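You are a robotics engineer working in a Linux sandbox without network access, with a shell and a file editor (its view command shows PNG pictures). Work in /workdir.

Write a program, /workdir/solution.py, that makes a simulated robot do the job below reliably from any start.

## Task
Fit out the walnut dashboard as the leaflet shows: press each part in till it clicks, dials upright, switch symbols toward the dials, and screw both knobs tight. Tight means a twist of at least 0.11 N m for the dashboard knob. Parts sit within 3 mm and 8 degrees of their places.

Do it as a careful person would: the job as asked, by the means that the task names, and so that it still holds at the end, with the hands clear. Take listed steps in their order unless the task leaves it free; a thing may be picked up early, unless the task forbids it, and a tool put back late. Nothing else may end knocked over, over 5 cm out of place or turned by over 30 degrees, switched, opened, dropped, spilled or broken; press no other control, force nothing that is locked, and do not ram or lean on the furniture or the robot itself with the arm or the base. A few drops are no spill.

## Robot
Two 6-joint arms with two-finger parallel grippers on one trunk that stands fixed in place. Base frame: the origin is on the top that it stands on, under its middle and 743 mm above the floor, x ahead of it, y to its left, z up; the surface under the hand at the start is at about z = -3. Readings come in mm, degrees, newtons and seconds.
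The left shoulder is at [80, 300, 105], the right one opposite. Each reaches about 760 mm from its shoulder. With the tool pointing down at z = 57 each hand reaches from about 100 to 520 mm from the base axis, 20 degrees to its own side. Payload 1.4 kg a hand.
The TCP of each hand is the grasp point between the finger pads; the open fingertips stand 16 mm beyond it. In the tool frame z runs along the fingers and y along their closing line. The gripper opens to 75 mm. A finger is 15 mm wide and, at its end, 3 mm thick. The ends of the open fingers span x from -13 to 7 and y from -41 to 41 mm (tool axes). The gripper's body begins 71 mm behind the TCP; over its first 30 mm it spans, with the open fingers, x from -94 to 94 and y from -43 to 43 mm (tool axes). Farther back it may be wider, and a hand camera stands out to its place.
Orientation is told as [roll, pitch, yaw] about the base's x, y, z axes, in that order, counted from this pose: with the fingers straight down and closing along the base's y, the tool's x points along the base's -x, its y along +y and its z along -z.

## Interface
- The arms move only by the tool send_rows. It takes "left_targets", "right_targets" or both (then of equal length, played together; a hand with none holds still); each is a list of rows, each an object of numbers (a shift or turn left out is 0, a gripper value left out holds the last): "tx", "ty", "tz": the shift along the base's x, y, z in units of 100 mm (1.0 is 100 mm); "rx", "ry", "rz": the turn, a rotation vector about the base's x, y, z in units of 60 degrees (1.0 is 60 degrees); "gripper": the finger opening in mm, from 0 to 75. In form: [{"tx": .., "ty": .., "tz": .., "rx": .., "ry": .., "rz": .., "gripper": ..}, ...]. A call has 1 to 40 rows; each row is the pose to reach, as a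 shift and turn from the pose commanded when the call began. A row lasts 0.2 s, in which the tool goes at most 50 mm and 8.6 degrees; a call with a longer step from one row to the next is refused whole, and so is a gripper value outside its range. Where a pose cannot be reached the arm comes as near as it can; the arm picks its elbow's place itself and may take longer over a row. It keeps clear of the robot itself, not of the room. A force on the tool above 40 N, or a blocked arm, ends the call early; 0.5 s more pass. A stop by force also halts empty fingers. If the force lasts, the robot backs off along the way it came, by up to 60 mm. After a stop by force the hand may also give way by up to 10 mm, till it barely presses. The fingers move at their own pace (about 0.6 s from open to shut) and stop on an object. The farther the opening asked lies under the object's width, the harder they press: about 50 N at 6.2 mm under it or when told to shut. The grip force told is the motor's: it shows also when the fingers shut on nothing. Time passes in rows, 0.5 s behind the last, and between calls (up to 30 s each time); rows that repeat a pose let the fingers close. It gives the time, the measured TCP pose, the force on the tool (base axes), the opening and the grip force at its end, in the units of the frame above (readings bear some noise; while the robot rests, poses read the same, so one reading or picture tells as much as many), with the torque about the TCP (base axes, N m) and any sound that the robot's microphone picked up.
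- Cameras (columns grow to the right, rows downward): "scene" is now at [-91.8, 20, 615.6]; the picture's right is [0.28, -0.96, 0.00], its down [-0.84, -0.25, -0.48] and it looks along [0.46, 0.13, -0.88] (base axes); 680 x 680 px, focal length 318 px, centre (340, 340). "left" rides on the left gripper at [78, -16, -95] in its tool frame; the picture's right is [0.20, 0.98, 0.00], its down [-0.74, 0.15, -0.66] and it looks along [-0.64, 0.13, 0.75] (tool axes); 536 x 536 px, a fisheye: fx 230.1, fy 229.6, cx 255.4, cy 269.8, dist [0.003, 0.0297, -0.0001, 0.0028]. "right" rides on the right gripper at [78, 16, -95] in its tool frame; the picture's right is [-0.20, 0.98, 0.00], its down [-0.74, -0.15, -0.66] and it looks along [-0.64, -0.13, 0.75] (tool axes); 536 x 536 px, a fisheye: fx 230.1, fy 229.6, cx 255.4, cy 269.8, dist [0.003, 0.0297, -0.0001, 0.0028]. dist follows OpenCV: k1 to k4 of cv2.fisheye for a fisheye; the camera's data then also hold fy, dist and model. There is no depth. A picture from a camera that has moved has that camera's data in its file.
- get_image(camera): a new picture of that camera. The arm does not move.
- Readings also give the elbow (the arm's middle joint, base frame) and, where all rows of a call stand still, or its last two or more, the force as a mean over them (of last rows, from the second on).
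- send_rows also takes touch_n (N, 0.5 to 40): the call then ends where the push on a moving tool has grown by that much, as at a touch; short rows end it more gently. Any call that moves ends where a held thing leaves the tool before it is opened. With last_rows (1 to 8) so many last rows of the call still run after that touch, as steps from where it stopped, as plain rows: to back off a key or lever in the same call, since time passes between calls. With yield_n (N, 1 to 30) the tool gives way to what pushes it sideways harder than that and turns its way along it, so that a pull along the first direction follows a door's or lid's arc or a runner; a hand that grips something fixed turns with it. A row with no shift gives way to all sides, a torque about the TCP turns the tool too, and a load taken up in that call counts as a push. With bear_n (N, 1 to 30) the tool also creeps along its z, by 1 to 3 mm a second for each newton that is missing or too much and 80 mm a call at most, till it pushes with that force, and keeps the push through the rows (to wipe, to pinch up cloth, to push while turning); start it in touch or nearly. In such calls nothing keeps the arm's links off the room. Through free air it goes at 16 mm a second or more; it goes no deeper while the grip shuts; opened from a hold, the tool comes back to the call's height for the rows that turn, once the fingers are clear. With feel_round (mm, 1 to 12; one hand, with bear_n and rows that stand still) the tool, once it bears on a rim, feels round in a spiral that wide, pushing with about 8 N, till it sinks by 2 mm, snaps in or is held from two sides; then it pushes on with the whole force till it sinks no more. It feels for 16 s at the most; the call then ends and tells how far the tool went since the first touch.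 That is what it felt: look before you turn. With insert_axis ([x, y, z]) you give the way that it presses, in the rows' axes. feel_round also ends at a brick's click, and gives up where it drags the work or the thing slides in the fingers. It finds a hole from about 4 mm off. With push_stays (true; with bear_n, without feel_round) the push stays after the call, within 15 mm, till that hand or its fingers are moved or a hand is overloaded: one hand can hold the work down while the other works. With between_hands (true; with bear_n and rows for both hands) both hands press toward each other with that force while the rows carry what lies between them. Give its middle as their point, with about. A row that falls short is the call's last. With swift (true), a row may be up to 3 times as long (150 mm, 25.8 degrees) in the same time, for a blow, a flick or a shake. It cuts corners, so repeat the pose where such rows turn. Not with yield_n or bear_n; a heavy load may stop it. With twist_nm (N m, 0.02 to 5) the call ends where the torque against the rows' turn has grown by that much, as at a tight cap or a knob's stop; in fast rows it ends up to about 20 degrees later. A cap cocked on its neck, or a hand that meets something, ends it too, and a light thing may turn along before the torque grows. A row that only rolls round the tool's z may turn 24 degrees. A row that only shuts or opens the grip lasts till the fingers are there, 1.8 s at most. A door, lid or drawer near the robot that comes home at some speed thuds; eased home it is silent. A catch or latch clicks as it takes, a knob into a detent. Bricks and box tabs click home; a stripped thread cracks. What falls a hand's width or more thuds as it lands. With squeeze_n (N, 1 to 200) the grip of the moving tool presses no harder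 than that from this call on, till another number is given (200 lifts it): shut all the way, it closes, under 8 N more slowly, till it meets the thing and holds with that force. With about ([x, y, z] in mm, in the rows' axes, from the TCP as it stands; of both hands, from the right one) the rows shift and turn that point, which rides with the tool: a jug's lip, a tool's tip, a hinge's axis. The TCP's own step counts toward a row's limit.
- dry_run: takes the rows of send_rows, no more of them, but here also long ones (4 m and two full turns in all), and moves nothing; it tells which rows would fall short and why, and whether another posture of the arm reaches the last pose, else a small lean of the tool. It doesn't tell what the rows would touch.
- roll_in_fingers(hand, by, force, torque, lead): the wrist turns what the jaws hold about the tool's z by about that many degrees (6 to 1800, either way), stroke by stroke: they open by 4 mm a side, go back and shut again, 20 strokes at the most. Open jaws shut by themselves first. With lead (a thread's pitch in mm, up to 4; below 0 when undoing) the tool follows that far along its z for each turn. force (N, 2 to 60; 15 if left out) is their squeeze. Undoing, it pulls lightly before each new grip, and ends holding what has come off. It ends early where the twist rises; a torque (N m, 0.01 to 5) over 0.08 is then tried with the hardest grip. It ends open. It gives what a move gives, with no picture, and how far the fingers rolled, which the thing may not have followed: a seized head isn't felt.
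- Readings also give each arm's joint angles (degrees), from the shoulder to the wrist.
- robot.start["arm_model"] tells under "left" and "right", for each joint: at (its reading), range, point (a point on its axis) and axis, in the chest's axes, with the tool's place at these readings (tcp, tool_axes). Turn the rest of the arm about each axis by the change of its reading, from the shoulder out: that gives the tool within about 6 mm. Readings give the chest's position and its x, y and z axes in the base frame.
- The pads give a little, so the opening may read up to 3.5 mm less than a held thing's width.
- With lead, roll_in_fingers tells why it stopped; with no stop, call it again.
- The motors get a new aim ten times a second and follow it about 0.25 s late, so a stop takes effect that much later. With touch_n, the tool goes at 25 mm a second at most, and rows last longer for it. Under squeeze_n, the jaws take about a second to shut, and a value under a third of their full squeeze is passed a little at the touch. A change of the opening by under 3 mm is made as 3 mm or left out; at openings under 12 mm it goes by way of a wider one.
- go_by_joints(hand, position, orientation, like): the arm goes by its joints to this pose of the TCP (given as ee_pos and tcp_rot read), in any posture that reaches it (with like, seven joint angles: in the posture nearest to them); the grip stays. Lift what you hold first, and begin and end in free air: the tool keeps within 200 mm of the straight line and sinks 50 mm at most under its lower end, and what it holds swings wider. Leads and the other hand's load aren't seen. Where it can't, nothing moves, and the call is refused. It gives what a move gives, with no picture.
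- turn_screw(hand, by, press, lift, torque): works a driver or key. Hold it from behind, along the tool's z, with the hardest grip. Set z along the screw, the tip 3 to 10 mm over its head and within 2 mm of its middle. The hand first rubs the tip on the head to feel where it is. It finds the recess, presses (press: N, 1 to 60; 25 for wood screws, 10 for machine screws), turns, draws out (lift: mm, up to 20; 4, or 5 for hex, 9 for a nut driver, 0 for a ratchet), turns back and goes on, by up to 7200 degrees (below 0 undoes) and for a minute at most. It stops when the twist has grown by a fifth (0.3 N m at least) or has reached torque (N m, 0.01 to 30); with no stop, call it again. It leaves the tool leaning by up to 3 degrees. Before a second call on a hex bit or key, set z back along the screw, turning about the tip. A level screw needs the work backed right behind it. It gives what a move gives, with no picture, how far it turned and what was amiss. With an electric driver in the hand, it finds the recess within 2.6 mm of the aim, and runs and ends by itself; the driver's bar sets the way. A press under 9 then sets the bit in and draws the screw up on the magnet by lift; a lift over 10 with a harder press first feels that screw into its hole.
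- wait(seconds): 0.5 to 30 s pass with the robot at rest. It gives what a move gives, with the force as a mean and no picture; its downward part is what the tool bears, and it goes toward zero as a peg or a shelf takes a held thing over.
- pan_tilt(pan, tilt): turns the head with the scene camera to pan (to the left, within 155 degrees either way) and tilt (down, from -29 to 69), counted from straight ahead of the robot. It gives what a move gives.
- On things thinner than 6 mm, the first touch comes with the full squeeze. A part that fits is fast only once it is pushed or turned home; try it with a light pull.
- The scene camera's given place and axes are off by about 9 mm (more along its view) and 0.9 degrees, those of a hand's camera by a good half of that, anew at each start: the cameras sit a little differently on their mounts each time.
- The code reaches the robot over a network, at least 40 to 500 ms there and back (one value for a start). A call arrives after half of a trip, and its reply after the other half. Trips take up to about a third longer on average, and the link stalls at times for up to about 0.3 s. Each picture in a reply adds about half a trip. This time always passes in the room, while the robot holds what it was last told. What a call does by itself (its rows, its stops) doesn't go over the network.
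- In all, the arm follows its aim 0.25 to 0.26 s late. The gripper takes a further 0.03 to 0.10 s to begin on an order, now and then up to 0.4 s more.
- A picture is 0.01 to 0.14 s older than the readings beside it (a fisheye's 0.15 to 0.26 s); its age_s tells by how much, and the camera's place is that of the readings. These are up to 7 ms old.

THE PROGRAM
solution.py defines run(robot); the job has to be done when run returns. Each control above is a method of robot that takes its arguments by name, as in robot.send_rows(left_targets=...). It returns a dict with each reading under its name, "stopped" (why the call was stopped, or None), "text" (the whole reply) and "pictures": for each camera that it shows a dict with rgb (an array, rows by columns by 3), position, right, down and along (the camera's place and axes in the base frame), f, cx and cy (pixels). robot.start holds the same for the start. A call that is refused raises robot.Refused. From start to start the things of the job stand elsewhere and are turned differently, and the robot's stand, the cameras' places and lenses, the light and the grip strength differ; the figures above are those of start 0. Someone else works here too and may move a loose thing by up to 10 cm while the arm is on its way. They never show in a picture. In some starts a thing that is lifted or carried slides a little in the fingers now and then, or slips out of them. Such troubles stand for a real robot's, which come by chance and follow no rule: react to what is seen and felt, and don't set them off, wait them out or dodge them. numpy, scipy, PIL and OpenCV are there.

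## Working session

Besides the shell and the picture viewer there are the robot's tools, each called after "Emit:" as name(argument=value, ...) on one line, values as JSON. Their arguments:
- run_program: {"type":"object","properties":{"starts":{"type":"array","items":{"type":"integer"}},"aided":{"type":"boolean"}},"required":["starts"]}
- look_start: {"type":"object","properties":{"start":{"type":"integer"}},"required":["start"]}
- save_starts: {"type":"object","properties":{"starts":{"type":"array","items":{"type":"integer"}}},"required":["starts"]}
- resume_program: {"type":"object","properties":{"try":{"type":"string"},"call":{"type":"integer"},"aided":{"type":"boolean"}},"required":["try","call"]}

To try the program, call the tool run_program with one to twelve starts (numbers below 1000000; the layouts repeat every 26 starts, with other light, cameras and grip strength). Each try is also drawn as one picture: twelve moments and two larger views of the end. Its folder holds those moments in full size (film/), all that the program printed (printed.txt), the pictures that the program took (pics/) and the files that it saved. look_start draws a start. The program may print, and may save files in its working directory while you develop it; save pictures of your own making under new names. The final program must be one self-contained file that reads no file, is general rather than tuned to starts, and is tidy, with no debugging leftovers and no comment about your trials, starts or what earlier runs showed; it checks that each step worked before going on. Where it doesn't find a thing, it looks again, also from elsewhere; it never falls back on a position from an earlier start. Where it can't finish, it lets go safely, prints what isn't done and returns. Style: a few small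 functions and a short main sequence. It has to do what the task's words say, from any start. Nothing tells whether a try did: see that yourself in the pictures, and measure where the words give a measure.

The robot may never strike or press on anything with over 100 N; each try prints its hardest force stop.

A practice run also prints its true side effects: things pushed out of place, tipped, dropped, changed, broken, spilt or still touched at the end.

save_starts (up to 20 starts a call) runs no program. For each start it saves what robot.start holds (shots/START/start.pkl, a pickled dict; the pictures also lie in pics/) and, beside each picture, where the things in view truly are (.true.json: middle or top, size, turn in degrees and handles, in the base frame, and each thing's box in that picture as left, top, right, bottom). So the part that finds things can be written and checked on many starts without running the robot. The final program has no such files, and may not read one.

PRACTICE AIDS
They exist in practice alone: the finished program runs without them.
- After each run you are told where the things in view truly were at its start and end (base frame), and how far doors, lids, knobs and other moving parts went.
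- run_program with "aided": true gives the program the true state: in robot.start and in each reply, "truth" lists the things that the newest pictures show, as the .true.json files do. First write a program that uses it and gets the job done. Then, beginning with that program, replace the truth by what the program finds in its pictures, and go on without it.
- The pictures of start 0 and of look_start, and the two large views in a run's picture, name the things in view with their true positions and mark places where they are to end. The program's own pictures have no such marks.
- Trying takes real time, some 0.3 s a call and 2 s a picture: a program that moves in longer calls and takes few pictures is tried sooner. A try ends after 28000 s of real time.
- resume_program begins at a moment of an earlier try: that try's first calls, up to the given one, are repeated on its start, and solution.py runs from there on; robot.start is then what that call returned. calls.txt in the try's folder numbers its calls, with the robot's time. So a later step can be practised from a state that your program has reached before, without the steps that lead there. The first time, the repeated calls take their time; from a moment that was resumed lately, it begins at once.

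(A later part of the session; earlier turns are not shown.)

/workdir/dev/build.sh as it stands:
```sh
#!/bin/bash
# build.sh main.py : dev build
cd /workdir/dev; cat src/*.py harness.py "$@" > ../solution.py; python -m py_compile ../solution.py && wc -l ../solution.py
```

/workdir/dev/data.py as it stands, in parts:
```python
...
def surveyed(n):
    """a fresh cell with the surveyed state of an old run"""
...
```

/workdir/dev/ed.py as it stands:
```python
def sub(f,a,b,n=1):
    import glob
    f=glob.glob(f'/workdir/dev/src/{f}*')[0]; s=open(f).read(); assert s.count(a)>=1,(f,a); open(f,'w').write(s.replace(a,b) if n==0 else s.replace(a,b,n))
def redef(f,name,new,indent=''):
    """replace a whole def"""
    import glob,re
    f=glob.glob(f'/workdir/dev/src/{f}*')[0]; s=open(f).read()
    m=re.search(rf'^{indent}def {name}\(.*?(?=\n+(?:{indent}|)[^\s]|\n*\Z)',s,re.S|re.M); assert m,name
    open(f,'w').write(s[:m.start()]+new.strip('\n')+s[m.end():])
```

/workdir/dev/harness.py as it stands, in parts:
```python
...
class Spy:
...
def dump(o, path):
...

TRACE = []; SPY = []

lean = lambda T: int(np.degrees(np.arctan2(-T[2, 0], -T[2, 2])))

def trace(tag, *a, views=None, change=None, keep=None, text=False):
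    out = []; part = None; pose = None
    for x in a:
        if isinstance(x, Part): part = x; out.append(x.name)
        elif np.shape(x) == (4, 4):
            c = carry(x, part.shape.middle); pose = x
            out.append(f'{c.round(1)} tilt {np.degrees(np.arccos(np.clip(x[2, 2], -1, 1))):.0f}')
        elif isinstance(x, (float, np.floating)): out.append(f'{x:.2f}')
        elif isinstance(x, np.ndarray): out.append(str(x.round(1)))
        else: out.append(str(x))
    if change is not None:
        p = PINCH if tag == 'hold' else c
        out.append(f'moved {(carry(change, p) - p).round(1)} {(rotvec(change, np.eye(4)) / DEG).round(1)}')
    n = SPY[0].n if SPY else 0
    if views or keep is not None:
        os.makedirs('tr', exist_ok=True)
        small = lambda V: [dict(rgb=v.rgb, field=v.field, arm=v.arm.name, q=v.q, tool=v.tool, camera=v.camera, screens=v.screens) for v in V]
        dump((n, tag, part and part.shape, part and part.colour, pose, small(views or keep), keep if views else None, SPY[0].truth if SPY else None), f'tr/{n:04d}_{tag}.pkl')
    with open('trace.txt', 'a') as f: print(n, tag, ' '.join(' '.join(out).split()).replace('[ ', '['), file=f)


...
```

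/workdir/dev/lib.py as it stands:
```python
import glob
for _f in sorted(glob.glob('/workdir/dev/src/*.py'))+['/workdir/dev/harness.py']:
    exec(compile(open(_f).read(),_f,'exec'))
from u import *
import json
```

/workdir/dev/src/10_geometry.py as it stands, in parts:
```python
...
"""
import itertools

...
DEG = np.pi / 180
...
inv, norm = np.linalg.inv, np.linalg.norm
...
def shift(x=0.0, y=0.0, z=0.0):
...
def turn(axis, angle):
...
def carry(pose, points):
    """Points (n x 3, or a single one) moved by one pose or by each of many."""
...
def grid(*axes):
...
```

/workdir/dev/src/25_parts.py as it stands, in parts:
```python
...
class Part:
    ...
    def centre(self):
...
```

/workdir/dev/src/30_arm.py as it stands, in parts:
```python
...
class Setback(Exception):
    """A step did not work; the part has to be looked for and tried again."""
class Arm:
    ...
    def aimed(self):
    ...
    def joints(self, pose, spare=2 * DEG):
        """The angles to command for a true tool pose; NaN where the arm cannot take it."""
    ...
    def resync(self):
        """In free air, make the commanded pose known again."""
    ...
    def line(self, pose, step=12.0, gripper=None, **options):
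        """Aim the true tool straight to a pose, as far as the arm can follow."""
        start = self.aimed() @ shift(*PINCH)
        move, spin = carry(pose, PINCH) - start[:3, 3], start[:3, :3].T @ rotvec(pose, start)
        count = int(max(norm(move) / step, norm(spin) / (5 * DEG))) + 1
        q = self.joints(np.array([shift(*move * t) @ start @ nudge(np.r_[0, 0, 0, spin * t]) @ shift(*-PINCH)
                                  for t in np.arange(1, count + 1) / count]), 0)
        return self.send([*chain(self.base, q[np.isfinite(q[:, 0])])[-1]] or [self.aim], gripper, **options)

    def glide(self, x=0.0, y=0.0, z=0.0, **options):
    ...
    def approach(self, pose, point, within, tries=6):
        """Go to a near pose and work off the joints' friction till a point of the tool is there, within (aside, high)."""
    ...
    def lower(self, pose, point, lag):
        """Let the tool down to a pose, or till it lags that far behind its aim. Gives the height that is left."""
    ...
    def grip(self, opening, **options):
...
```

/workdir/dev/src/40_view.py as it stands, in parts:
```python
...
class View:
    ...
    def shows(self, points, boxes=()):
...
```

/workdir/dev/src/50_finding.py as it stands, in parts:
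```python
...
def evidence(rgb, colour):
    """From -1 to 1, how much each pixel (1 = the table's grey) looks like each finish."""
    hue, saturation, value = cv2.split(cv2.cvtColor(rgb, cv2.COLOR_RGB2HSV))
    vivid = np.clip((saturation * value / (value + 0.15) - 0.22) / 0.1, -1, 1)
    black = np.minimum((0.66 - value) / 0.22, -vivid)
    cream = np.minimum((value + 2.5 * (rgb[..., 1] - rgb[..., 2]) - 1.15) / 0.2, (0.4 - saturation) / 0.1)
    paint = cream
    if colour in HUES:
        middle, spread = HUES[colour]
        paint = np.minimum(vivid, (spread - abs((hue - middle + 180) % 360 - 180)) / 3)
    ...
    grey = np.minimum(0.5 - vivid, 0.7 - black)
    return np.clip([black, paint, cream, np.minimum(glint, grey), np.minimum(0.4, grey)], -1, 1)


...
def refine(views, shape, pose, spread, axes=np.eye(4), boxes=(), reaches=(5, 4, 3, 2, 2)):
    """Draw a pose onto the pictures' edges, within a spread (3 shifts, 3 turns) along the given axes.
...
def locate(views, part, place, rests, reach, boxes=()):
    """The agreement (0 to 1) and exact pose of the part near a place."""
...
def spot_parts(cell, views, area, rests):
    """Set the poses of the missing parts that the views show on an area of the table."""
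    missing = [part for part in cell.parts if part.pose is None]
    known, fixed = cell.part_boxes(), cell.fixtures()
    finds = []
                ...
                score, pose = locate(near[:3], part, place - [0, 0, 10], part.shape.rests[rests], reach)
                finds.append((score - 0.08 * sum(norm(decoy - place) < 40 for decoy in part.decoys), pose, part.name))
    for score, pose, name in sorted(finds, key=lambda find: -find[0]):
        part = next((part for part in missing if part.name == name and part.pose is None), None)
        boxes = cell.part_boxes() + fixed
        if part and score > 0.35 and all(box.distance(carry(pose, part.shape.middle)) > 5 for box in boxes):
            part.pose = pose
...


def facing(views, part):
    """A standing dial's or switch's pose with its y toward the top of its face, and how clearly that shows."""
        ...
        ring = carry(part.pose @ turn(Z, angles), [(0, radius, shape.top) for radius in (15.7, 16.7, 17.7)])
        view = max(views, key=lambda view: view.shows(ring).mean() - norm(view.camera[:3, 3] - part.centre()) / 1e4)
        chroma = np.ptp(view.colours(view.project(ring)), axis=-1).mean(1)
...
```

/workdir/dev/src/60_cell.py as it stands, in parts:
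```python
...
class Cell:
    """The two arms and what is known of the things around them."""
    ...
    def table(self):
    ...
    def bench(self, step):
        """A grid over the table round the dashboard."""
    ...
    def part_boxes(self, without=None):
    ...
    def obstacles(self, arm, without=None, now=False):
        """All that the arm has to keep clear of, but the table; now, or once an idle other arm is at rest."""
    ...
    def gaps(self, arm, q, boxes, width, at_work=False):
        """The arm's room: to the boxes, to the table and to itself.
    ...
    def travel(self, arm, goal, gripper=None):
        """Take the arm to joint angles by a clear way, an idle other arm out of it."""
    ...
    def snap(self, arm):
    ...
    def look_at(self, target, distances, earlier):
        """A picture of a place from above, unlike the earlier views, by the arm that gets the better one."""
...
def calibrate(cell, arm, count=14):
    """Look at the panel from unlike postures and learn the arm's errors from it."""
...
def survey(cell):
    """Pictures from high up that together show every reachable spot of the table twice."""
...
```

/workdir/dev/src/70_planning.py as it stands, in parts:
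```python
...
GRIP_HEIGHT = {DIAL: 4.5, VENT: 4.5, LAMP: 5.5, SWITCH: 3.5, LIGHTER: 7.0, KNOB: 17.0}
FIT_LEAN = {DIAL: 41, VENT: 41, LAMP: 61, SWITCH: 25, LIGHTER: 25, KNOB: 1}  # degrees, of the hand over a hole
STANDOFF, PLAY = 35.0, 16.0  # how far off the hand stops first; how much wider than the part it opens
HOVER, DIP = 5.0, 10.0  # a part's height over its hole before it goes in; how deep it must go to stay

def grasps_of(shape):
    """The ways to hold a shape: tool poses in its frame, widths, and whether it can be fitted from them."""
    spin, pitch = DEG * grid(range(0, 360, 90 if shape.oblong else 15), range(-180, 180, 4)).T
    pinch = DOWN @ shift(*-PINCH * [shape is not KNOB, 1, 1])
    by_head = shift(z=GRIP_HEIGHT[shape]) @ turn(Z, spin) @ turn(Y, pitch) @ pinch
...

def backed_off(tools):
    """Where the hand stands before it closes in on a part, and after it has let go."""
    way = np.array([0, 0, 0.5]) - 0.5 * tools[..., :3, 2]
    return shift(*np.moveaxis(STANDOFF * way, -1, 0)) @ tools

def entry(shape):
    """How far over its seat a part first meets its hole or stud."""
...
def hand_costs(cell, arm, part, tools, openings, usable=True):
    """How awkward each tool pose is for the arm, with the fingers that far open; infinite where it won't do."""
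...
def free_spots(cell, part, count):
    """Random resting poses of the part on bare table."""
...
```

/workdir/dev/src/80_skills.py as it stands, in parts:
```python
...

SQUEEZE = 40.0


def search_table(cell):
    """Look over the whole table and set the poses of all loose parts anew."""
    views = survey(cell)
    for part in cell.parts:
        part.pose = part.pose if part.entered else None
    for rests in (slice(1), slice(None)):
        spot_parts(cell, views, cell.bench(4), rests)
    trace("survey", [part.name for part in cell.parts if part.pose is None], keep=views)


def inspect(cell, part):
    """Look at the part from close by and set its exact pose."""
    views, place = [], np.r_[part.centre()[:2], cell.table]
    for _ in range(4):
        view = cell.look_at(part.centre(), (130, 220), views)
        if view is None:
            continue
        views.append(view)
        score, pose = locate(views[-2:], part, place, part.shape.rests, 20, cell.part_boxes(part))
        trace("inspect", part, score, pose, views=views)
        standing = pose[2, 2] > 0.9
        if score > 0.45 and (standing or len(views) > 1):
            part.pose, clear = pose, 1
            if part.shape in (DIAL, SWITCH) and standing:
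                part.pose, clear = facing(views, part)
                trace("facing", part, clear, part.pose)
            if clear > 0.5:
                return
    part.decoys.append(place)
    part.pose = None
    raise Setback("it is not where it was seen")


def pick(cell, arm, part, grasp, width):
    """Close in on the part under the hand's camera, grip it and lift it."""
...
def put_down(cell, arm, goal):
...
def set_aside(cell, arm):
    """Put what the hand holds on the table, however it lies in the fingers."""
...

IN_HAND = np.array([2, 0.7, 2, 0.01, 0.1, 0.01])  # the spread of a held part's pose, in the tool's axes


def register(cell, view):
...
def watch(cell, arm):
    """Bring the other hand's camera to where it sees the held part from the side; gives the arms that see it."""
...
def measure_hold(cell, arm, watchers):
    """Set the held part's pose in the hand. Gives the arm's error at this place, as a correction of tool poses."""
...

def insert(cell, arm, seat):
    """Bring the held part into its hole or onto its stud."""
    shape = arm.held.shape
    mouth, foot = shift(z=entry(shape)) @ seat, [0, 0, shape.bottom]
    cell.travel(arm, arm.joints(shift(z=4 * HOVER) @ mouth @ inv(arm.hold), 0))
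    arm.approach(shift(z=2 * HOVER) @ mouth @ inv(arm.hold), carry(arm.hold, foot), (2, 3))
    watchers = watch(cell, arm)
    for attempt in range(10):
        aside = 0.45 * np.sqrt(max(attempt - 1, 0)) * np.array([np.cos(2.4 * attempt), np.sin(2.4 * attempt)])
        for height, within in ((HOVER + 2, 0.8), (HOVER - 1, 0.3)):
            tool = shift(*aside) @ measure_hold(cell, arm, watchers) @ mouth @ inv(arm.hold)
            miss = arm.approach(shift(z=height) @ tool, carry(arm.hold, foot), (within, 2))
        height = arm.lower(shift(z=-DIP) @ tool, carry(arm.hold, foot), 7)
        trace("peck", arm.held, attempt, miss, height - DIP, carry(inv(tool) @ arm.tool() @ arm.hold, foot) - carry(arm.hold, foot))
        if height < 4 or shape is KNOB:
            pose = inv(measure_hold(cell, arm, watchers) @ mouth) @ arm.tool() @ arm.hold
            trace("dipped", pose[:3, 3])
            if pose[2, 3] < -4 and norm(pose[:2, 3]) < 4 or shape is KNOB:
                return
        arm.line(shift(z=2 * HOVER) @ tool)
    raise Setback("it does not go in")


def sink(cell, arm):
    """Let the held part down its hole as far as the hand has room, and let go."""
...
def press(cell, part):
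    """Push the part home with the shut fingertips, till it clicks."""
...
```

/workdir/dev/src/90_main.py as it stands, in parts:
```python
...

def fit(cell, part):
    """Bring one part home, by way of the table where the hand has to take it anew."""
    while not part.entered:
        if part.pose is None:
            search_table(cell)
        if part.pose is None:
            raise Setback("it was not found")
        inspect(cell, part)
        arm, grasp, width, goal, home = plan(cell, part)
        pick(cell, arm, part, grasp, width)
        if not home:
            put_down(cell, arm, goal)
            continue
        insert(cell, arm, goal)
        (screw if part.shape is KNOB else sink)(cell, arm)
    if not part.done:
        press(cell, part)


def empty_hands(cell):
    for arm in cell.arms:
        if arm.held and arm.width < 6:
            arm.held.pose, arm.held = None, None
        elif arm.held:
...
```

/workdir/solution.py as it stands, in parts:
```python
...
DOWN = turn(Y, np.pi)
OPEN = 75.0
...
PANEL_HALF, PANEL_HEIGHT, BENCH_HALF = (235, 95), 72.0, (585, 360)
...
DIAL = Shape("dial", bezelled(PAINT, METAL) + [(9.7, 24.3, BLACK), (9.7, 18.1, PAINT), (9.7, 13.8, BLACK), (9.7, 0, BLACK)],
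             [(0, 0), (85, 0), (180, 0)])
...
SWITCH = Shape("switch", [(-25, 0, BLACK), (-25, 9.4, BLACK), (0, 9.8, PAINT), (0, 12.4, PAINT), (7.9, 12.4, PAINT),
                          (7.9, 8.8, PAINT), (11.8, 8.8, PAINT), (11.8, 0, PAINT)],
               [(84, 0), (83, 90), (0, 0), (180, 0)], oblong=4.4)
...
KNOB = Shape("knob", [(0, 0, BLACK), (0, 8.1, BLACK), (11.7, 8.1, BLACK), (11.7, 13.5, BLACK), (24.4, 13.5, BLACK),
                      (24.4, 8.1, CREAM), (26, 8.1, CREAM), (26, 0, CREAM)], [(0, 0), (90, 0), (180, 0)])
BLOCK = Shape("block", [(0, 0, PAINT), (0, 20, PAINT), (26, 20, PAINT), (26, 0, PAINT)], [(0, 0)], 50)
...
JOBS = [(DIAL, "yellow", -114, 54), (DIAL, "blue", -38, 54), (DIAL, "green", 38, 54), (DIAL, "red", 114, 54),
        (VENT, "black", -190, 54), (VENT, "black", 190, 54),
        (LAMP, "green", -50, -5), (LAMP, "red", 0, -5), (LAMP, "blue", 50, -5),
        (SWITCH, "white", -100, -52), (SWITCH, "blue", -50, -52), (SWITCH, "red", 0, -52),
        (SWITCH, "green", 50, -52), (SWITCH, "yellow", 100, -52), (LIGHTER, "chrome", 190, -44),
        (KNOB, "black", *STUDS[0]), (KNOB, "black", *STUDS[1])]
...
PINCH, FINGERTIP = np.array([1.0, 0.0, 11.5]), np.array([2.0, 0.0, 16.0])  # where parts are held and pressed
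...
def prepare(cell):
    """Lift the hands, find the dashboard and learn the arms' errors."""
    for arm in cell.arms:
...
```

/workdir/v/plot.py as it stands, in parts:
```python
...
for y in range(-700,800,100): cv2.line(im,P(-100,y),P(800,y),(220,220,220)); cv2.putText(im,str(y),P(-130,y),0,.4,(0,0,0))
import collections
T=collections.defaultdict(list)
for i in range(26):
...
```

```bash
cd /workdir/dev; python - <<'E'
from ed import *
sub('50','np.minimum(0.4, grey)','np.minimum(0.6, grey)')
sub('50','''                finds.append((score - 0.08 * sum(norm(decoy - place) < 40 for decoy in part.decoys), pose, part.name))
    for score, pose, name in sorted(finds, key=lambda find: -find[0]):
        part = next((part for part in missing if part.name == name and part.pose is None), None)
        boxes = cell.part_boxes() + fixed
        if part and score > 0.35 and all(''','''                finds.append((score - 0.08 * sum(norm(decoy - place) < 40 for decoy in part.decoys), pose, part))
    for score, pose, like in sorted(finds, key=lambda find: -find[0] - 0.25 * (find[2].shape.half[1] > 25)):
        part = next((part for part in missing if part.name == like.name and part.pose is None), None)
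        boxes = cell.part_boxes() + fixed
        if part and score > 0.33 and all(''')
sub('70','LIGHTER: 25, KNOB: 1}','LIGHTER: 25, KNOB: 25}')
sub('70','''

def grasps_of''','''
# A part's next move. grasp: the tool's pose in the part's frame; widths: what the grip may then read;
# goal: the part's pose to be, or None for any free spot.
Move = collections.namedtuple("Move", "arm grasp opening widths goal home")


def grasps_of''')
sub('10','import itertools','import collections\nimport itertools')
redef('70','plan','''
def plan_pinch(cell, part):
    """The move of a part that lies too awkwardly for a good grasp: pinched anyhow, to open table."""
    x, z, spin, pitch, roll = grid((-7, 0, 7), (0, 4), range(0, 360, 15), range(-66, 67, 6), (-14, 0, 14)).T
    tools = (shift(*part.centre()) @ shift(z=z) @ turn(Z, spin * DEG) @ shift(x) @ turn(Y, pitch * DEG)
             @ turn(X, roll * DEG) @ DOWN @ shift(*-PINCH))
    across = carry(inv(tools) @ part.pose, part.shape.edges[::5])[..., 1]
    openings = 4 * np.ceil(abs(across).max(1) / 2 + 1.5)
    costs = np.array([hand_costs(cell, arm, part, tools, openings, openings < OPEN) for arm in cell.arms])
    costs += openings / 10 + (abs(x) + z) / 10 + cell.random.uniform(0, 0.3, costs.shape)
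    if not np.isfinite(costs.min()):
        raise Setback("no way to take it")
    arm, best = np.unravel_index(costs.argmin(), costs.shape)
    trace("pinch", part, cell.arms[arm].name, np.isfinite(costs).sum(), openings[best], x[best], z[best], pitch[best], roll[best])
    return Move(cell.arms[arm], inv(part.pose) @ tools[best], openings[best], (8, OPEN), None, False)


def plan(cell, part):
    """The part's next move, straight home or by way of the table."""
    grasps, widths, fitting = grasps_of(part.shape)
    keyed = part.shape in (DIAL, SWITCH)
    homes = cell.panel @ shift(*part.place) @ turn(Z, np.arange(0, 1 if keyed else 360, 15) * DEG)

    def costs(poses, usable=True):
        return np.array([hand_costs(cell, arm, part, poses[:, None] @ grasps, widths + PLAY, usable) for arm in cell.arms])

    take, fit = costs(part.pose[None]), costs(shift(z=entry(part.shape) - DIP) @ homes, fitting)
    if part.shape is KNOB:  # the hand needs room for its strokes
        fit = ndimage.maximum_filter1d(fit, 5, 1, mode="wrap")
        fit += np.isinf(ndimage.maximum_filter1d(fit, 9, 1, mode="wrap")) / 2
    if not np.isfinite(fit.min()):
        raise Setback("no way to fit it")
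    unread = np.inf if keyed and part.pose[2, 2] < 0.9 else 0  # its face is read once it stands
    goals, total = homes, take + fit + unread
    if total.min() > 4:
        spots = free_spots(cell, part, 200)
        put, onward = costs(spots), fit
        for _ in range(3):
            remaining = (put + onward.min(1, keepdims=True)).min((0, 2))
            onward = np.concatenate([fit, put + 2.5 + remaining[:, None]], 1)
        goals, total = np.concatenate([homes, spots]), np.concatenate([total, take + onward[:, len(homes):]], 1)
    if not np.isfinite(total.min()):
        return plan_pinch(cell, part)
    arm, goal, best = np.unravel_index(total.argmin(), total.shape)
    width = widths[best]
    trace("plan", part, cell.arms[arm].name, total.min(), width, lean(part.pose @ grasps[best]), lean(goals[goal] @ grasps[best]), goals[goal])
    return Move(cell.arms[arm], grasps[best], min(width + PLAY, OPEN), (width - 4, width + 2), goals[goal], goal < len(homes))
''')
redef('80','search_table','''
def search_table(cell):
    """Look over the whole table and set the poses of all loose parts anew."""
    views, loose = survey(cell), {part: part.pose for part in cell.parts if not part.entered}
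    for part in loose:
        part.pose = None
    for rests in (slice(1), slice(None)):
        spot_parts(cell, views, cell.bench(4), rests)
    trace("survey", [part.name for part in cell.parts if part.pose is None], keep=views)
    for part, pose in loose.items():
        if part.pose is None:
            part.pose = pose
''')
redef('80','inspect','''
def inspect(cell, part):
    """Look at the part from close by and set its exact pose."""
    views, place = [], np.r_[part.centre()[:2], cell.table]
    for _ in range(4):
        view = cell.look_at(part.centre(), (130, 280), views)
        if view is None:
            continue
        views.append(view)
        score, pose = locate(views[-2:], part, place, part.shape.rests, 28, cell.part_boxes(part))
        trace("inspect", part, score, pose, views=views)
        standing = pose[2, 2] > 0.9
        if score > 0.38:
            part.pose, clear = facing(views, part, pose) if standing and part.shape in (DIAL, SWITCH) else (pose, 1)
            trace("facing", part, clear, part.pose) if clear != 1 else 0
            place[:2] = part.centre()[:2]
            if clear > 0.5 and (standing and score > 0.55 or len(views) > 1):
                return
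        elif len(views) > 1 and score < 0.25:
            break
    part.decoys.append(place)
    part.pose = None
    raise Setback("it is not where it was seen")
''')
s=open('src/50_finding.py').read(); i=s.index('def facing')
s=s[:i]+s[i:].replace('(views, part)','(views, part, pose)').replace('part.pose','pose').replace('part.centre()','pose[:3, 3]'); open('src/50_finding.py','w').write(s)
redef('80','pick','''
def pick(cell, part, move):
    """Close in on the part under the hand's camera, grip it and lift it."""
    arm, grasp, pose = move.arm, move.grasp, part.pose
    views, boxes = [], cell.part_boxes(part)
    cell.travel(arm, arm.joints(backed_off(pose @ grasp)), move.opening)
    for station, reaches in ((backed_off, (8, 6, 4, 3, 2, 2)), (lambda tool: backed_off(tool, 7), (4, 3, 2, 2))):
        arm.approach(station(pose @ grasp), PINCH, (1.5, 3))
        views.append(cell.snap(arm))
        spread = np.array([3, 3, 1, 0, 0, 0.02 * (pose[2, 2] < 0.9)]) / len(views) ** 2
        pose, share = refine(views, part.shape, pose, spread, boxes=boxes, reaches=reaches)
        trace("before", part, share, pose, views=views, change=pose @ inv(part.pose))
        if share < 0.2 and views[-1].shows(carry(pose, part.shape.facets), boxes).mean() > 0.5:
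            arm.line(backed_off(part.pose @ grasp))
            raise Setback("it has moved")
    miss = arm.approach(pose @ grasp, PINCH, (0.8, 1))
    arm.grip(0, squeeze_n=SQUEEZE)
    trace("grip", part, miss, arm.width, move.widths[1] - 2)
    if not move.widths[0] < arm.width < move.widths[1]:
        arm.grip(move.opening)
        arm.line(backed_off(pose @ grasp))
        raise Setback("the fingers missed it")
    slid = carry(inv(arm.tool()) @ pose @ grasp, PINCH) - PINCH
    arm.held, arm.hold = part, shift(slid[0], 0, slid[2]) @ inv(grasp)
    arm.line(backed_off(pose @ grasp))
''')
sub('70','def backed_off(tools):','def backed_off(tools, distance=STANDOFF):'); sub('70','np.moveaxis(STANDOFF * way','np.moveaxis(distance * way')
redef('80','insert','''
def insert(cell, arm, seat):
    """Bring the held part into its hole or onto its stud. Gives where the arm finds the seat."""
    shape = arm.held.shape
    mouth, foot = shift(z=entry(shape)) @ seat, [0, 0, shape.bottom]
    cell.travel(arm, arm.joints(backed_off(shift(z=-DIP) @ mouth @ inv(arm.hold)), 0))
    arm.approach(shift(z=2 * HOVER) @ mouth @ inv(arm.hold), carry(arm.hold, foot), (2, 3))
    watchers = watch(cell, arm)
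    for attempt in range(10):
        aside = 0.45 * np.sqrt(max(attempt - 1, 0)) * np.array([np.cos(2.4 * attempt), np.sin(2.4 * attempt)])
        for height, within in ((HOVER + 2, 0.8), (HOVER - 1, 0.3)):
            tool = shift(*aside) @ measure_hold(cell, arm, watchers) @ mouth @ inv(arm.hold)
            miss = arm.approach(shift(z=height) @ tool, carry(arm.hold, foot), (within, 2))
        height = arm.lower(shift(z=-DIP) @ tool, carry(arm.hold, foot), 7)
        trace("peck", arm.held, attempt, miss, height - DIP, carry(inv(tool) @ arm.tool() @ arm.hold, foot) - carry(arm.hold, foot))
        if height < DIP - 4:
            error = measure_hold(cell, arm, watchers)
            x, y, z = (inv(error @ mouth) @ arm.tool() @ arm.hold)[:3, 3]
            trace("dipped", x, y, z)
            if z < -3.5 and np.hypot(x, y) < 4:
                return error @ seat
        arm.line(shift(z=2 * HOVER) @ tool)
    raise Setback("it does not go in")
''')
redef('80','screw','''
def twist(arm, degrees):
    """Turn the hand clockwise about the upright through its pinch. Gives the torque against that."""
    pivot = shift(*carry(arm.aimed(), PINCH))
    arm.line(pivot @ turn(Z, -degrees * DEG) @ inv(pivot) @ arm.aimed())
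    return arm.reply[arm.name + "_wrist_torque"][2]


def tighten(arm):
    """With a firm grip, turn on in small steps. True if the knob holds against well over the twist that is asked."""
    arm.grip(0, squeeze_n=SQUEEZE)
    torques = [0]
    while min(torques[-2:]) < 3 * TIGHT and len(torques) < 12:
        torques.append(twist(arm, 1))
    trace("tighten", np.array(torques) * 10)
    return min(torques[-2:]) >= 3 * TIGHT


def screw(cell, arm, seat):
    """Run the held knob down its stud in strokes, with a grip that slips once it seats, and draw it tight."""
    part, opening = arm.held, 2 * KNOB.half[0] + PLAY
    part.pose, arm.held = seat @ shift(z=4), None
    pinch = carry(arm.tool(), PINCH)
    angles = np.arange(-80, 81, 5)
    tools = shift(*seat[:2, 3], pinch[2]) @ turn(Z, -angles * DEG) @ shift(*-pinch) @ arm.tool()
    runs = ndimage.label(np.isfinite(hand_costs(cell, arm, part, tools, opening)) | (abs(angles) <= 20))[0]
    first, last = np.flatnonzero(runs == runs[angles == 0])[[0, -1]]
    stroke = angles[last] - angles[first] - 10
    for turned in range(0, 10 * 360, stroke):
        arm.grip(opening)
        arm.approach(shift(z=-KNOB_PITCH * turned / 360) @ tools[first], PINCH, (0.6, 1))
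        arm.grip(0, squeeze_n=SQUEEZE / 2)
        if abs(arm.width - 2 * KNOB.half[0]) > 4:
            break
        arm.glide(z=-4)
        torque = twist(arm, stroke)
        trace("stroke", turned, stroke, torque, arm.width, carry(arm.tool(), PINCH) - seat[:3, 3])
        if torque > TIGHT and tighten(arm):
            part.pose, part.entered, part.done = cell.panel @ shift(*part.place), True, True
            break
    arm.grip(opening)
    arm.line(backed_off(arm.aimed()))
    if not part.done:
        raise Setback("it did not draw tight")
''')
sub('80','SQUEEZE = 40.0\n','SQUEEZE = 40.0  # N\n')
sub('80','''in the tool's axes
''','''in the tool's axes
TIGHT, KNOB_PITCH = 0.11, 1.0  # N m; mm a turn
''')
sub('70','shift(*-PINCH * [shape is not KNOB, 1, 1])','shift(*-PINCH)')
redef('90','fit','''
def fit(cell, part):
    """Bring one part home, by way of the table where the hand has to take it anew."""
    for _ in range(6):
        if part.entered:
            return
        if part.pose is None:
            search_table(cell)
        if part.pose is None:
            raise Setback("it was not found")
        inspect(cell, part)
        move = plan(cell, part)
        pick(cell, part, move)
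        if move.goal is None:
            set_aside(cell, move.arm)
        elif not move.home:
            put_down(cell, move.arm, move.goal)
        elif part.shape is KNOB:
            screw(cell, move.arm, insert(cell, move.arm, move.goal))
        else:
            insert(cell, move.arm, move.goal)
            sink(cell, move.arm)
''')
E
grep -n "green lamp" ../runs/012_start6/trace.txt | cut -c1-170 | head -20; grep SETBACK ../runs/012_start*/trace.txt
```

```text
24:165 ==== green lamp 46.05
25:167 inspect green lamp 0.67 [392.1 -370.6 3.7] tilt 90
26:169 inspect green lamp 0.68 [392.1 -370.4 3.7] tilt 90
27:169 plan green lamp right 3.93 35.70 -1 -1 [87.5 -549. 3.7] tilt 90
28:172 before green lamp 0.00 [392.1 -370.4 3.7] tilt 90 moved [-0. 0. 0.] [0. 0. 0.]
30:175 inspect green lamp 0.65 [390.3 -370.6 3.1] tilt 79
31:177 inspect green lamp 0.64 [390.2 -370.5 3.1] tilt 79
33:179 inspect green lamp 0.65 [390.3 -370. 3.1] tilt 79
34:181 inspect green lamp 0.67 [391.5 -369.8 3.7] tilt 90
35:181 plan green lamp right 3.93 35.70 -1 -1 [89.1 -563.9 3.7] tilt 90
36:184 before green lamp 0.00 [391.5 -369.8 3.7] tilt 90 moved [-0. 0. 0.] [-0. -0. -0.]
38:187 inspect green lamp 0.68 [390.6 -370.5 3.1] tilt 79
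39:189 inspect green lamp 0.62 [391.1 -369.9 3.7] tilt 90
40:189 plan green lamp right 3.98 35.70 -1 -1 [261.9 -485.6 3.7] tilt 90
41:192 before green lamp 0.00 [391.1 -369.9 3.7] tilt 90 moved [0. 0. 0.] [0. -0. -0.]
../runs/012_start1/trace.txt:373 SETBACK it is not where it was seen
../runs/012_start2/trace.txt:96 SETBACK it has moved
../runs/012_start2/trace.txt:105 SETBACK it is not where it was seen
../runs/012_start2/trace.txt:275 SETBACK no way to take it
../runs/012_start6/trace.txt:173 SETBACK it has moved
../runs/012_start6/trace.txt:177 SETBACK no way to take it
../runs/012_start6/trace.txt:185 SETBACK it has moved
../runs/012_start6/trace.txt:193 SETBACK it has moved
../runs/012_start6/trace.txt:319 SETBACK it is not where it was seen
../runs/012_start6/trace.txt:352 SETBACK it is not where it was seen
../runs/012_start6/trace.txt:390 SETBACK it is not where it was seen
../runs/012_start6/trace.txt:428 SETBACK it is not where it was seen
```

```bash
cd /workdir/dev; cat > src/90_main.py <<'E'
# ---------------------------------------------------------------- the job

def prepare(cell):
    """Lift the hands, find the dashboard and learn the arms' errors."""
    for arm in cell.arms:
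        arm.resync()
        arm.line(shift(z=135 - arm.tool()[2, 3]) @ arm.tool())
    for arm in cell.arms:
        calibrate(cell, arm)
    cell.leaflet = cell.panel @ shift(0, 203, -PANEL_HEIGHT)


def advance(cell, part):
    """Bring the part one step nearer home: into its seat, or to where the hand can take it anew."""
    if part.entered:
        return press(cell, part)
    if part.pose is None:
        search_table(cell)
    if part.pose is None:
        raise Setback("it was not found")
    inspect(cell, part)
    move = plan(cell, part)
    pick(cell, part, move)
    if move.goal is None:
        return set_aside(cell, move.arm)
    if not move.home:
        return put_down(cell, move.arm, move.goal)
    seat = insert(cell, move.arm, move.goal)
    return screw(cell, move.arm, seat) if part.shape is KNOB else sink(cell, move.arm)


def empty_hands(cell):
    for arm in cell.arms:
        if arm.held and arm.width < 6:
            arm.held.pose, arm.held = None, None
        elif arm.held:
            set_aside(cell, arm)


def fit(cell, part):
    setbacks = 0
    trace("====", part, cell=cell)
    for _ in range(14):
        try:
            empty_hands(cell)
            advance(cell, part)
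        except Setback as setback:
            print(f"{part.name}: {setback}")
            trace("SETBACK", part, setback)
            setbacks += 1
        if part.done or setbacks == 6:
            return


def run(robot):
    cell = Cell(robot)
    parts = [Part(*job) for job in JOBS]
    cell.parts = parts + [Part(BLOCK, "wooden")]
    try:
        prepare(cell)
        for part in parts:
            fit(cell, part)
        empty_hands(cell)
        for arm in cell.arms:
            cell.travel(arm, arm.rest)
    except Setback as setback:
        print(f"Stopped: {setback}")
    left = [part.name for part in parts if not part.done]
    print("Not done: " + ", ".join(left) if left else "The dashboard is fitted out.")


E
cat > m7.py <<'E'
real_run = run


def run(robot):
    robot = Spy(robot)
    try:
        real_run(robot)
    finally:
        dump((CELL[0] if CELL else None, robot.log), 'state.pkl')
        print('calls', robot.n, 'pictures', robot.pics, 'cpu', int(time.process_time()), 't', robot.log[-1][3].get('t'))
E
python - <<'E'
s=open('harness.py').read()
s=s.replace("text=False):\n","cell=None):\n    if cell: CELL[:] = [cell]; dump(cell, f'c{SPY[0].n:04d}.pkl')\n").replace("TRACE = []; SPY = []","CELL = []; SPY = []")
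open('harness.py','w').write(s)
E
cat > t10.py <<'E'
# offline smoke test of the skills with vision stubbed
from data import *
from fake import Fake
import lib
n=int(sys.argv[1]); cell,V=surveyed(n); robot=cell.robot
lib.locate=lambda views,part,*a,**k:(1,part.pose); lib.facing=lambda v,p,pose:(pose,1)
g0=Arm.grip; W=[0]
def grip(s,o,**k): g0(s,o or W[0],**k)
Arm.grip=grip; p0=lib.pick
def pick(cell,part,m): W[0]=min(m.widths[1]-3,m.opening-6); p0(cell,part,m)
lib.pick=pick
d0=lib.put_down
def pd(cell,arm,goal): p=arm.held; d0(cell,arm,goal); p.pose=goal
lib.put_down=pd
t0=lib.twist; TW=[0]
def tw(a,d): t0(a,d); TW[0]+=d; return .5*(TW[0]>400)
lib.twist=tw
R0=Cell.route; RT=[]
def rt(s,arm,goal,w):
    t=time.time(); r=R0(s,arm,goal,w); RT.append((time.time()-t,len(r or [])))
    if not r: print('NOROUTE',arm.name,arm.q/DEG,goal/DEG,s.gaps(arm,np.array([arm.q,goal]),s.obstacles(arm,now=True),w).ravel())
    return r
Cell.route=rt; lib.register=lambda c,v:v; lib.refine=lambda views,shape,pose,*a,**k:(pose,1); lib.dump=lambda *a:0
pr0=lib.press
def pr(cell,p):
    try: pr0(cell,p)
    except Setback as e:
        if 'click' not in str(e): raise
    p.done=True
lib.press=pr
os.makedirs(f'/tmp/f{n}',exist_ok=True); os.chdir(f'/tmp/f{n}') or ('/tmp'); open('trace.txt','w')
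for a in cell.arms: a.line(shift(z=135 - a.tool()[2, 3]) @ a.tool())
t=time.time()
for i in list(map(int,sys.argv[2:])) or range(17):
    p=cell.parts[i]; TW[0]=0
    if p.pose is None: continue
    fit(cell,p)
    for a in cell.arms: a.held=None
    p.pose=cell.panel@shift(*p.place)
T=open('trace.txt').read()
RT=np.array(RT); print(n,'calls',robot.n,robot.pics,robot._r.rows,int(time.time()-t),RT.max(0),np.bincount(RT[:,1].astype(int)),'plans',T.count(' plan '),'pinches',[l for l in T.splitlines() if ' pinch ' in l])
E
export OMP_NUM_THREADS=1; time (printf '%s\n' 0 1 2 4 5 6 7 8 | xargs -P2 -n1 python t10.py 2>&1 | cut -c1-330)
```

```text
0 calls 1234 229 6275 47 [0.54 9.  ] [ 0 96 13 17 24 11  4  4  1  1] plans 31 pinches []
1 calls 1225 225 6255 48 [0.18 8.  ] [  0 100  16  20  19   9   5   2   2] plans 30 pinches []
2 calls 1233 227 6425 53 [0.16 7.  ] [ 0 85 16 22 18 19  8  4] plans 31 pinches []
4 calls 1259 231 6478 60 [ 2.85 11.  ] [ 0 91 13 29 18  9  6  3  3  2  1  1] plans 31 pinches ['780 pinch red switch right 238 52.00 0.00 0.00 -42.00 0.00']
5 calls 1269 228 6497 44 [0.48 8.  ] [ 0 81 20 22 21 15  8  3  2] plans 31 pinches []
6 calls 1191 221 5922 39 [2.94 8.  ] [ 0 80 12 29 14 12  9  3  1] plans 29 pinches []
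7 calls 1181 217 6028 38 [ 0.35 10.  ] [ 0 97  9 17 14 15  7  3  0  1  1] plans 27 pinches ['722 pinch red switch right 161 52.00 0.00 0.00 24.00 0.00']
NOROUTE right [-24.89 -35.   110.    60.    -0.     0.  ] [ 88.77 -33.   116.82  83.43  34.71  78.53] [60.   76.38 72.06 37.08 54.28 59.73]
8 calls 1141 210 5874 40 [ 6.45 11.  ] [ 1 91 10 21 16  9  5  5  3  0  0  1] plans 27 pinches ['588 pinch blue switch right 2 56.00 0.00 4.00 -24.00 14.00']
real	3m10.510s
user	5m57.523s
sys	0m13.799s
```

```bash
cd /workdir/dev; ./build.sh m7.py
```

```text
1524 ../solution.py
```

Emit:
run_program(starts=[14,15], aided=true)

```text
start 14: the program ran to its end; ended at 3076 s after 1706 calls; force stops 0; side effects: none; picture: runs/014_start14/film.png
truly, at the start (base frame, mm): oil dial gauge middle [293.0, 457.0, 14.0], turned 28.0 degrees; water dial gauge middle [165.0, 243.0, 14.0], turned 174.0 degrees; fuel dial gauge middle [504.0, 545.0, 14.0], turned -111.0 degrees; amps dial gauge middle [400.0, 562.0, 14.0], turned -120.0 degrees; air vent middle [129.0, 403.0, 14.0], turned -164.0 degrees; air vent middle [475.0, 244.0, 14.0], turned -128.0 degrees; lights switch middle [94.0, 19.0, 3.0], turned -103.0 degrees; wipers switch middle [630.0, -195.0, 3.0], turned -114.0 degrees; fan switch middle [299.0, -362.0, 3.0], turned -129.0 degrees; fog switch middle [441.0, -15.0, 3.0], turned -13.0 degrees; green warning lamp middle [372.0, -327.0, 1.0], turned -12.0 degrees; dashboard knob middle [201.0, -356.0, 5.0], turned 21.0 degrees; dashboard knob middle [326.0, -222.0, 5.0], turned 143.0 degrees; drilled block middle [437.0, -212.0, 5.0], turned -93.0 degrees; dashboard leaflet middle [628.0, 134.0, 124.0], turned -93.0 degrees
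truly, at the end (base frame, mm): oil dial gauge middle [382.0, 260.0, 52.0], turned -92.0 degrees; water dial gauge middle [378.0, 184.0, 52.0], turned -92.0 degrees; fuel dial gauge middle [374.0, 108.0, 52.0], turned -92.0 degrees; amps dial gauge middle [371.0, 32.0, 52.0], turned -93.0 degrees; air vent middle [129.0, 403.0, 14.0], turned -164.0 degrees; air vent middle [385.0, 336.0, 52.0], turned -115.0 degrees; lights switch middle [275.0, 251.0, 59.0], turned -92.0 degrees; wipers switch middle [273.0, 201.0, 59.0], turned -92.0 degrees; hazard switch middle [270.0, 151.0, 59.0], turned -93.0 degrees; fan switch middle [268.0, 101.0, 59.0], turned -93.0 degrees; fog switch middle [266.0, 51.0, 59.0], turned -93.0 degrees; green warning lamp middle [320.0, 199.0, 62.0], turned 163.0 degrees; red warning lamp middle [317.0, 149.0, 62.0], turned 174.0 degrees; blue warning lamp middle [315.0, 99.0, 62.0], turned 139.0 degrees; dashboard knob middle [285.0, 299.0, 81.0], turned -130.0 degrees; dashboard knob middle [288.0, 351.0, 81.0], turned -69.0 degrees
truly, parts that move: degreaser spray trigger turns from 0 (shut) to 20 (open) degrees: -0 at the start, -0 to -0 on the way, -0 at the end
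black vent: the fingers missed it
black vent: the fingers missed it
black vent: the fingers missed it
black vent: the fingers missed it
black vent: the fingers missed it
black vent: the fingers missed it
black knob: it is not where it was seen
Not done: black vent
calls 1706 pictures 291 cpu 133 t 3076.2

start 15: the program ran to its end; ended at 3649 s after 1822 calls; force stops 0; side effects: none; picture: runs/014_start15/film.png
truly, at the start (base frame, mm): oil dial gauge middle [317.0, 612.0, 22.0], turned 99.0 degrees; water dial gauge middle [382.0, 523.0, 22.0], turned 112.0 degrees; fuel dial gauge middle [139.0, 605.0, 22.0], turned 160.0 degrees; amps dial gauge middle [153.0, 213.0, 22.0], turned -152.0 degrees; air vent middle [409.0, 616.0, 22.0], turned 175.0 degrees; air vent middle [258.0, 725.0, 22.0], turned -128.0 degrees; lights switch middle [564.0, -52.0, 11.0], turned -64.0 degrees; wipers switch middle [476.0, 227.0, 11.0], turned 173.0 degrees; hazard switch middle [280.0, -96.0, 11.0], turned -101.0 degrees; fan switch middle [120.0, 96.0, 11.0], turned 145.0 degrees; fog switch middle [478.0, 22.0, 11.0], turned -128.0 degrees; green warning lamp middle [372.0, -176.0, 9.0], turned 158.0 degrees; red warning lamp middle [175.0, -240.0, 9.0], turned 106.0 degrees; blue warning lamp middle [443.0, -21.0, 8.0], turned -60.0 degrees; cigar lighter middle [275.0, -177.0, 12.0], turned 46.0 degrees; dashboard knob middle [391.0, -74.0, 13.0], turned -22.0 degrees
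truly, at the end (base frame, mm): oil dial gauge middle [387.0, 352.0, 60.0], turned -89.0 degrees; water dial gauge middle [387.0, 276.0, 60.0], turned -88.0 degrees; fuel dial gauge middle [387.0, 200.0, 60.0], turned -89.0 degrees; amps dial gauge middle [387.0, 124.0, 60.0], turned -90.0 degrees; air vent middle [387.0, 428.0, 60.0], turned 159.0 degrees; air vent middle [386.0, 48.0, 60.0], turned 143.0 degrees; lights switch middle [281.0, 338.0, 67.0], turned -90.0 degrees; wipers switch middle [281.0, 288.0, 67.0], turned -90.0 degrees; hazard switch middle [281.0, 238.0, 67.0], turned -90.0 degrees; fan switch middle [281.0, 188.0, 67.0], turned -90.0 degrees; fog switch middle [281.0, 138.0, 67.0], turned -90.0 degrees; green warning lamp middle [328.0, 288.0, 69.0], turned -136.0 degrees; red warning lamp middle [328.0, 238.0, 69.0], turned -124.0 degrees; blue warning lamp middle [328.0, 188.0, 69.0], turned 130.0 degrees; cigar lighter middle [288.0, 48.0, 67.0], turned -9.0 degrees; dashboard knob middle [289.0, 438.0, 89.0], turned 53.0 degrees
red dial: it is not where it was seen
The dashboard is fitted out.
calls 1822 pictures 309 cpu 147 t 3649.3
```

```bash
cd /workdir/runs/014_start14; grep -E "vent" trace.txt | grep -vE " hold | peck " | cut -c1-170 | sed -n 1,28p; grep -E "stroke|tighten" trace.txt | cut -c1-100 | awk 'NR%3==0 || /tighten/'; grep -E "SETBACK| ! " trace.txt | grep -v snap | cut -c1-200 | head -20
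```

```text
317 ==== black vent
319 inspect black vent 0.80 [470.5 244.6 16.6] tilt 0
319 plan black vent left 0.24 57.20 12 12 [381.4 335.6 54.6] tilt 0
322 before black vent 0.39 [468.4 243.3 15.7] tilt 0 moved [-2. -1.3 -0.9] [0. 0. 0.]
324 before black vent 0.92 [470.4 243.6 16.1] tilt 0 moved [-0.1 -1. -0.5] [0. 0. 0.]
331 grip black vent [-0. -0.2 0.2] 56.60 57.20
366 sink black vent 22 22 0.10
376 press black vent left 0.44 1 [0.2 0.2 -0.2] 26.83 0.20 [-2.9 -0.4 15.8]
377 ==== black vent
379 inspect black vent 0.83 [125.4 403.8 16.6] tilt 0
379 plan black vent left 0.72 57.20 -15 -15 [362.2 -43.9 54.6] tilt 0
382 before black vent 0.97 [124.4 403.4 18.1] tilt 0 moved [-0.9 -0.4 1.5] [0. 0. -0.]
384 before black vent 0.97 [124.5 403.7 18.2] tilt 0 moved [-0.8 -0.1 1.6] [0. 0. -0.]
386 grip black vent [-0.2 -3.8 -29.5] 0.00 57.20
388 SETBACK black vent the fingers missed it
391 inspect black vent 0.69 [124.7 403.8 16.6] tilt 0
391 plan black vent left 0.73 57.20 -15 -15 [362.2 -43.9 54.6] tilt 0
394 before black vent 0.99 [125.1 403.1 18. ] tilt 0 moved [0.4 -0.7 1.5] [0. 0. -0.]
396 before black vent 0.99 [125.2 403.2 18.2] tilt 0 moved [0.5 -0.6 1.6] [0. 0. -0.]
398 grip black vent [0.2 -4.7 -29.3] 0.00 57.20
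400 SETBACK black vent the fingers missed it
403 inspect black vent 0.81 [125.1 404.4 16.6] tilt 0
403 plan black vent left 0.72 57.20 -15 -15 [362.2 -43.9 54.6] tilt 0
406 before black vent 0.99 [124.3 403.6 18.1] tilt 0 moved [-0.7 -0.8 1.5] [0. 0. 0.]
408 before black vent 0.99 [124.4 403.6 18.3] tilt 0 moved [-0.6 -0.8 1.7] [0. 0. 0.]
410 grip black vent [0.3 -4.3 -29.6] 0.00 57.20
412 SETBACK black vent the fingers missed it
415 inspect black vent 0.79 [124.5 404.6 16.6] tilt 0
1354 stroke 300 150 0.00 26.80 [0.6 1.1 23.7]
1381 stroke 750 150 0.07 27.20 [0.7 1.1 22.7]
1411 stroke 1200 150 0.02 27.40 [0.8 1.2 22.4]
1444 stroke 1650 150 0.02 27.00 [1.3 -0.4 20.9]
1477 stroke 2100 150 0.29 26.20 [5.6 -5.8 19.1]
1489 tighten [0. 2.8 1. 0.6 0.6 1.2 0.6 1.5 1.9 3.2 3.9 4.3]
1567 stroke 150 150 -0.01 27.00 [0.6 1.2 24.8]
1596 stroke 600 150 0.03 27.00 [0.7 1.3 23.7]
1625 stroke 1050 150 0.03 26.80 [0.4 0.5 22.8]
1653 stroke 1500 150 -0.01 26.60 [0.4 0.7 21.5]
1678 stroke 1950 150 0.05 26.80 [0.3 2. 19.2]
1702 tighten [0. 1.7 2. 2.6 3.3 3.1 3.2 4.6 5. ]
383 ! send_rows None left hand out of reach, approached as far as the arm can: row 1 (row 1: the arm would meet the robot's body; short by 4.0 mm and 0.0 degrees)
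385 ! send_rows None left hand out of reach, approached as far as the arm can: row 1 (row 1: the arm would meet the robot's body; short by 8.0 mm and 0.0 degrees)
388 SETBACK black vent the fingers missed it
395 ! send_rows None left hand out of reach, approached as far as the arm can: row 2 (row 2: the arm would meet the robot's body; short by 9.0 mm and 0.0 degrees)
397 ! send_rows None left hand out of reach, approached as far as the arm can: row 1 (row 1: the arm would meet the robot's body; short by 8.0 mm and 0.0 degrees)
400 SETBACK black vent the fingers missed it
407 ! send_rows None left hand out of reach, approached as far as the arm can: row 2 (row 2: the arm would meet the robot's body; short by 9.0 mm and 0.0 degrees)
409 ! send_rows None left hand out of reach, approached as far as the arm can: row 1 (row 1: the arm would meet the robot's body; short by 7.0 mm and 0.0 degrees)
412 SETBACK black vent the fingers missed it
419 ! send_rows None left hand out of reach, approached as far as the arm can: row 2 (row 2: the arm would meet the robot's body; short by 8.0 mm and 0.0 degrees)
421 ! send_rows None left hand out of reach, approached as far as the arm can: row 1 (row 1: the arm would meet the robot's body; short by 7.0 mm and 0.0 degrees)
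424 SETBACK black vent the fingers missed it
431 ! send_rows None left hand out of reach, approached as far as the arm can: row 2 (row 2: the arm would meet the robot's body; short by 9.0 mm and 0.0 degrees)
433 ! send_rows None left hand out of reach, approached as far as the arm can: row 1 (row 1: the arm would meet the robot's body; short by 8.0 mm and 0.0 degrees)
436 SETBACK black vent the fingers missed it
443 ! send_rows None left hand out of reach, approached as far as the arm can: row 2 (row 2: the arm would meet the robot's body; short by 6.0 mm and 0.0 degrees)
445 ! send_rows None left hand out of reach, approached as far as the arm can: row 1 (row 1: the arm would meet the robot's body; short by 7.0 mm and 0.0 degrees)
448 SETBACK black vent the fingers missed it
1236 SETBACK black knob it is not where it was seen
```

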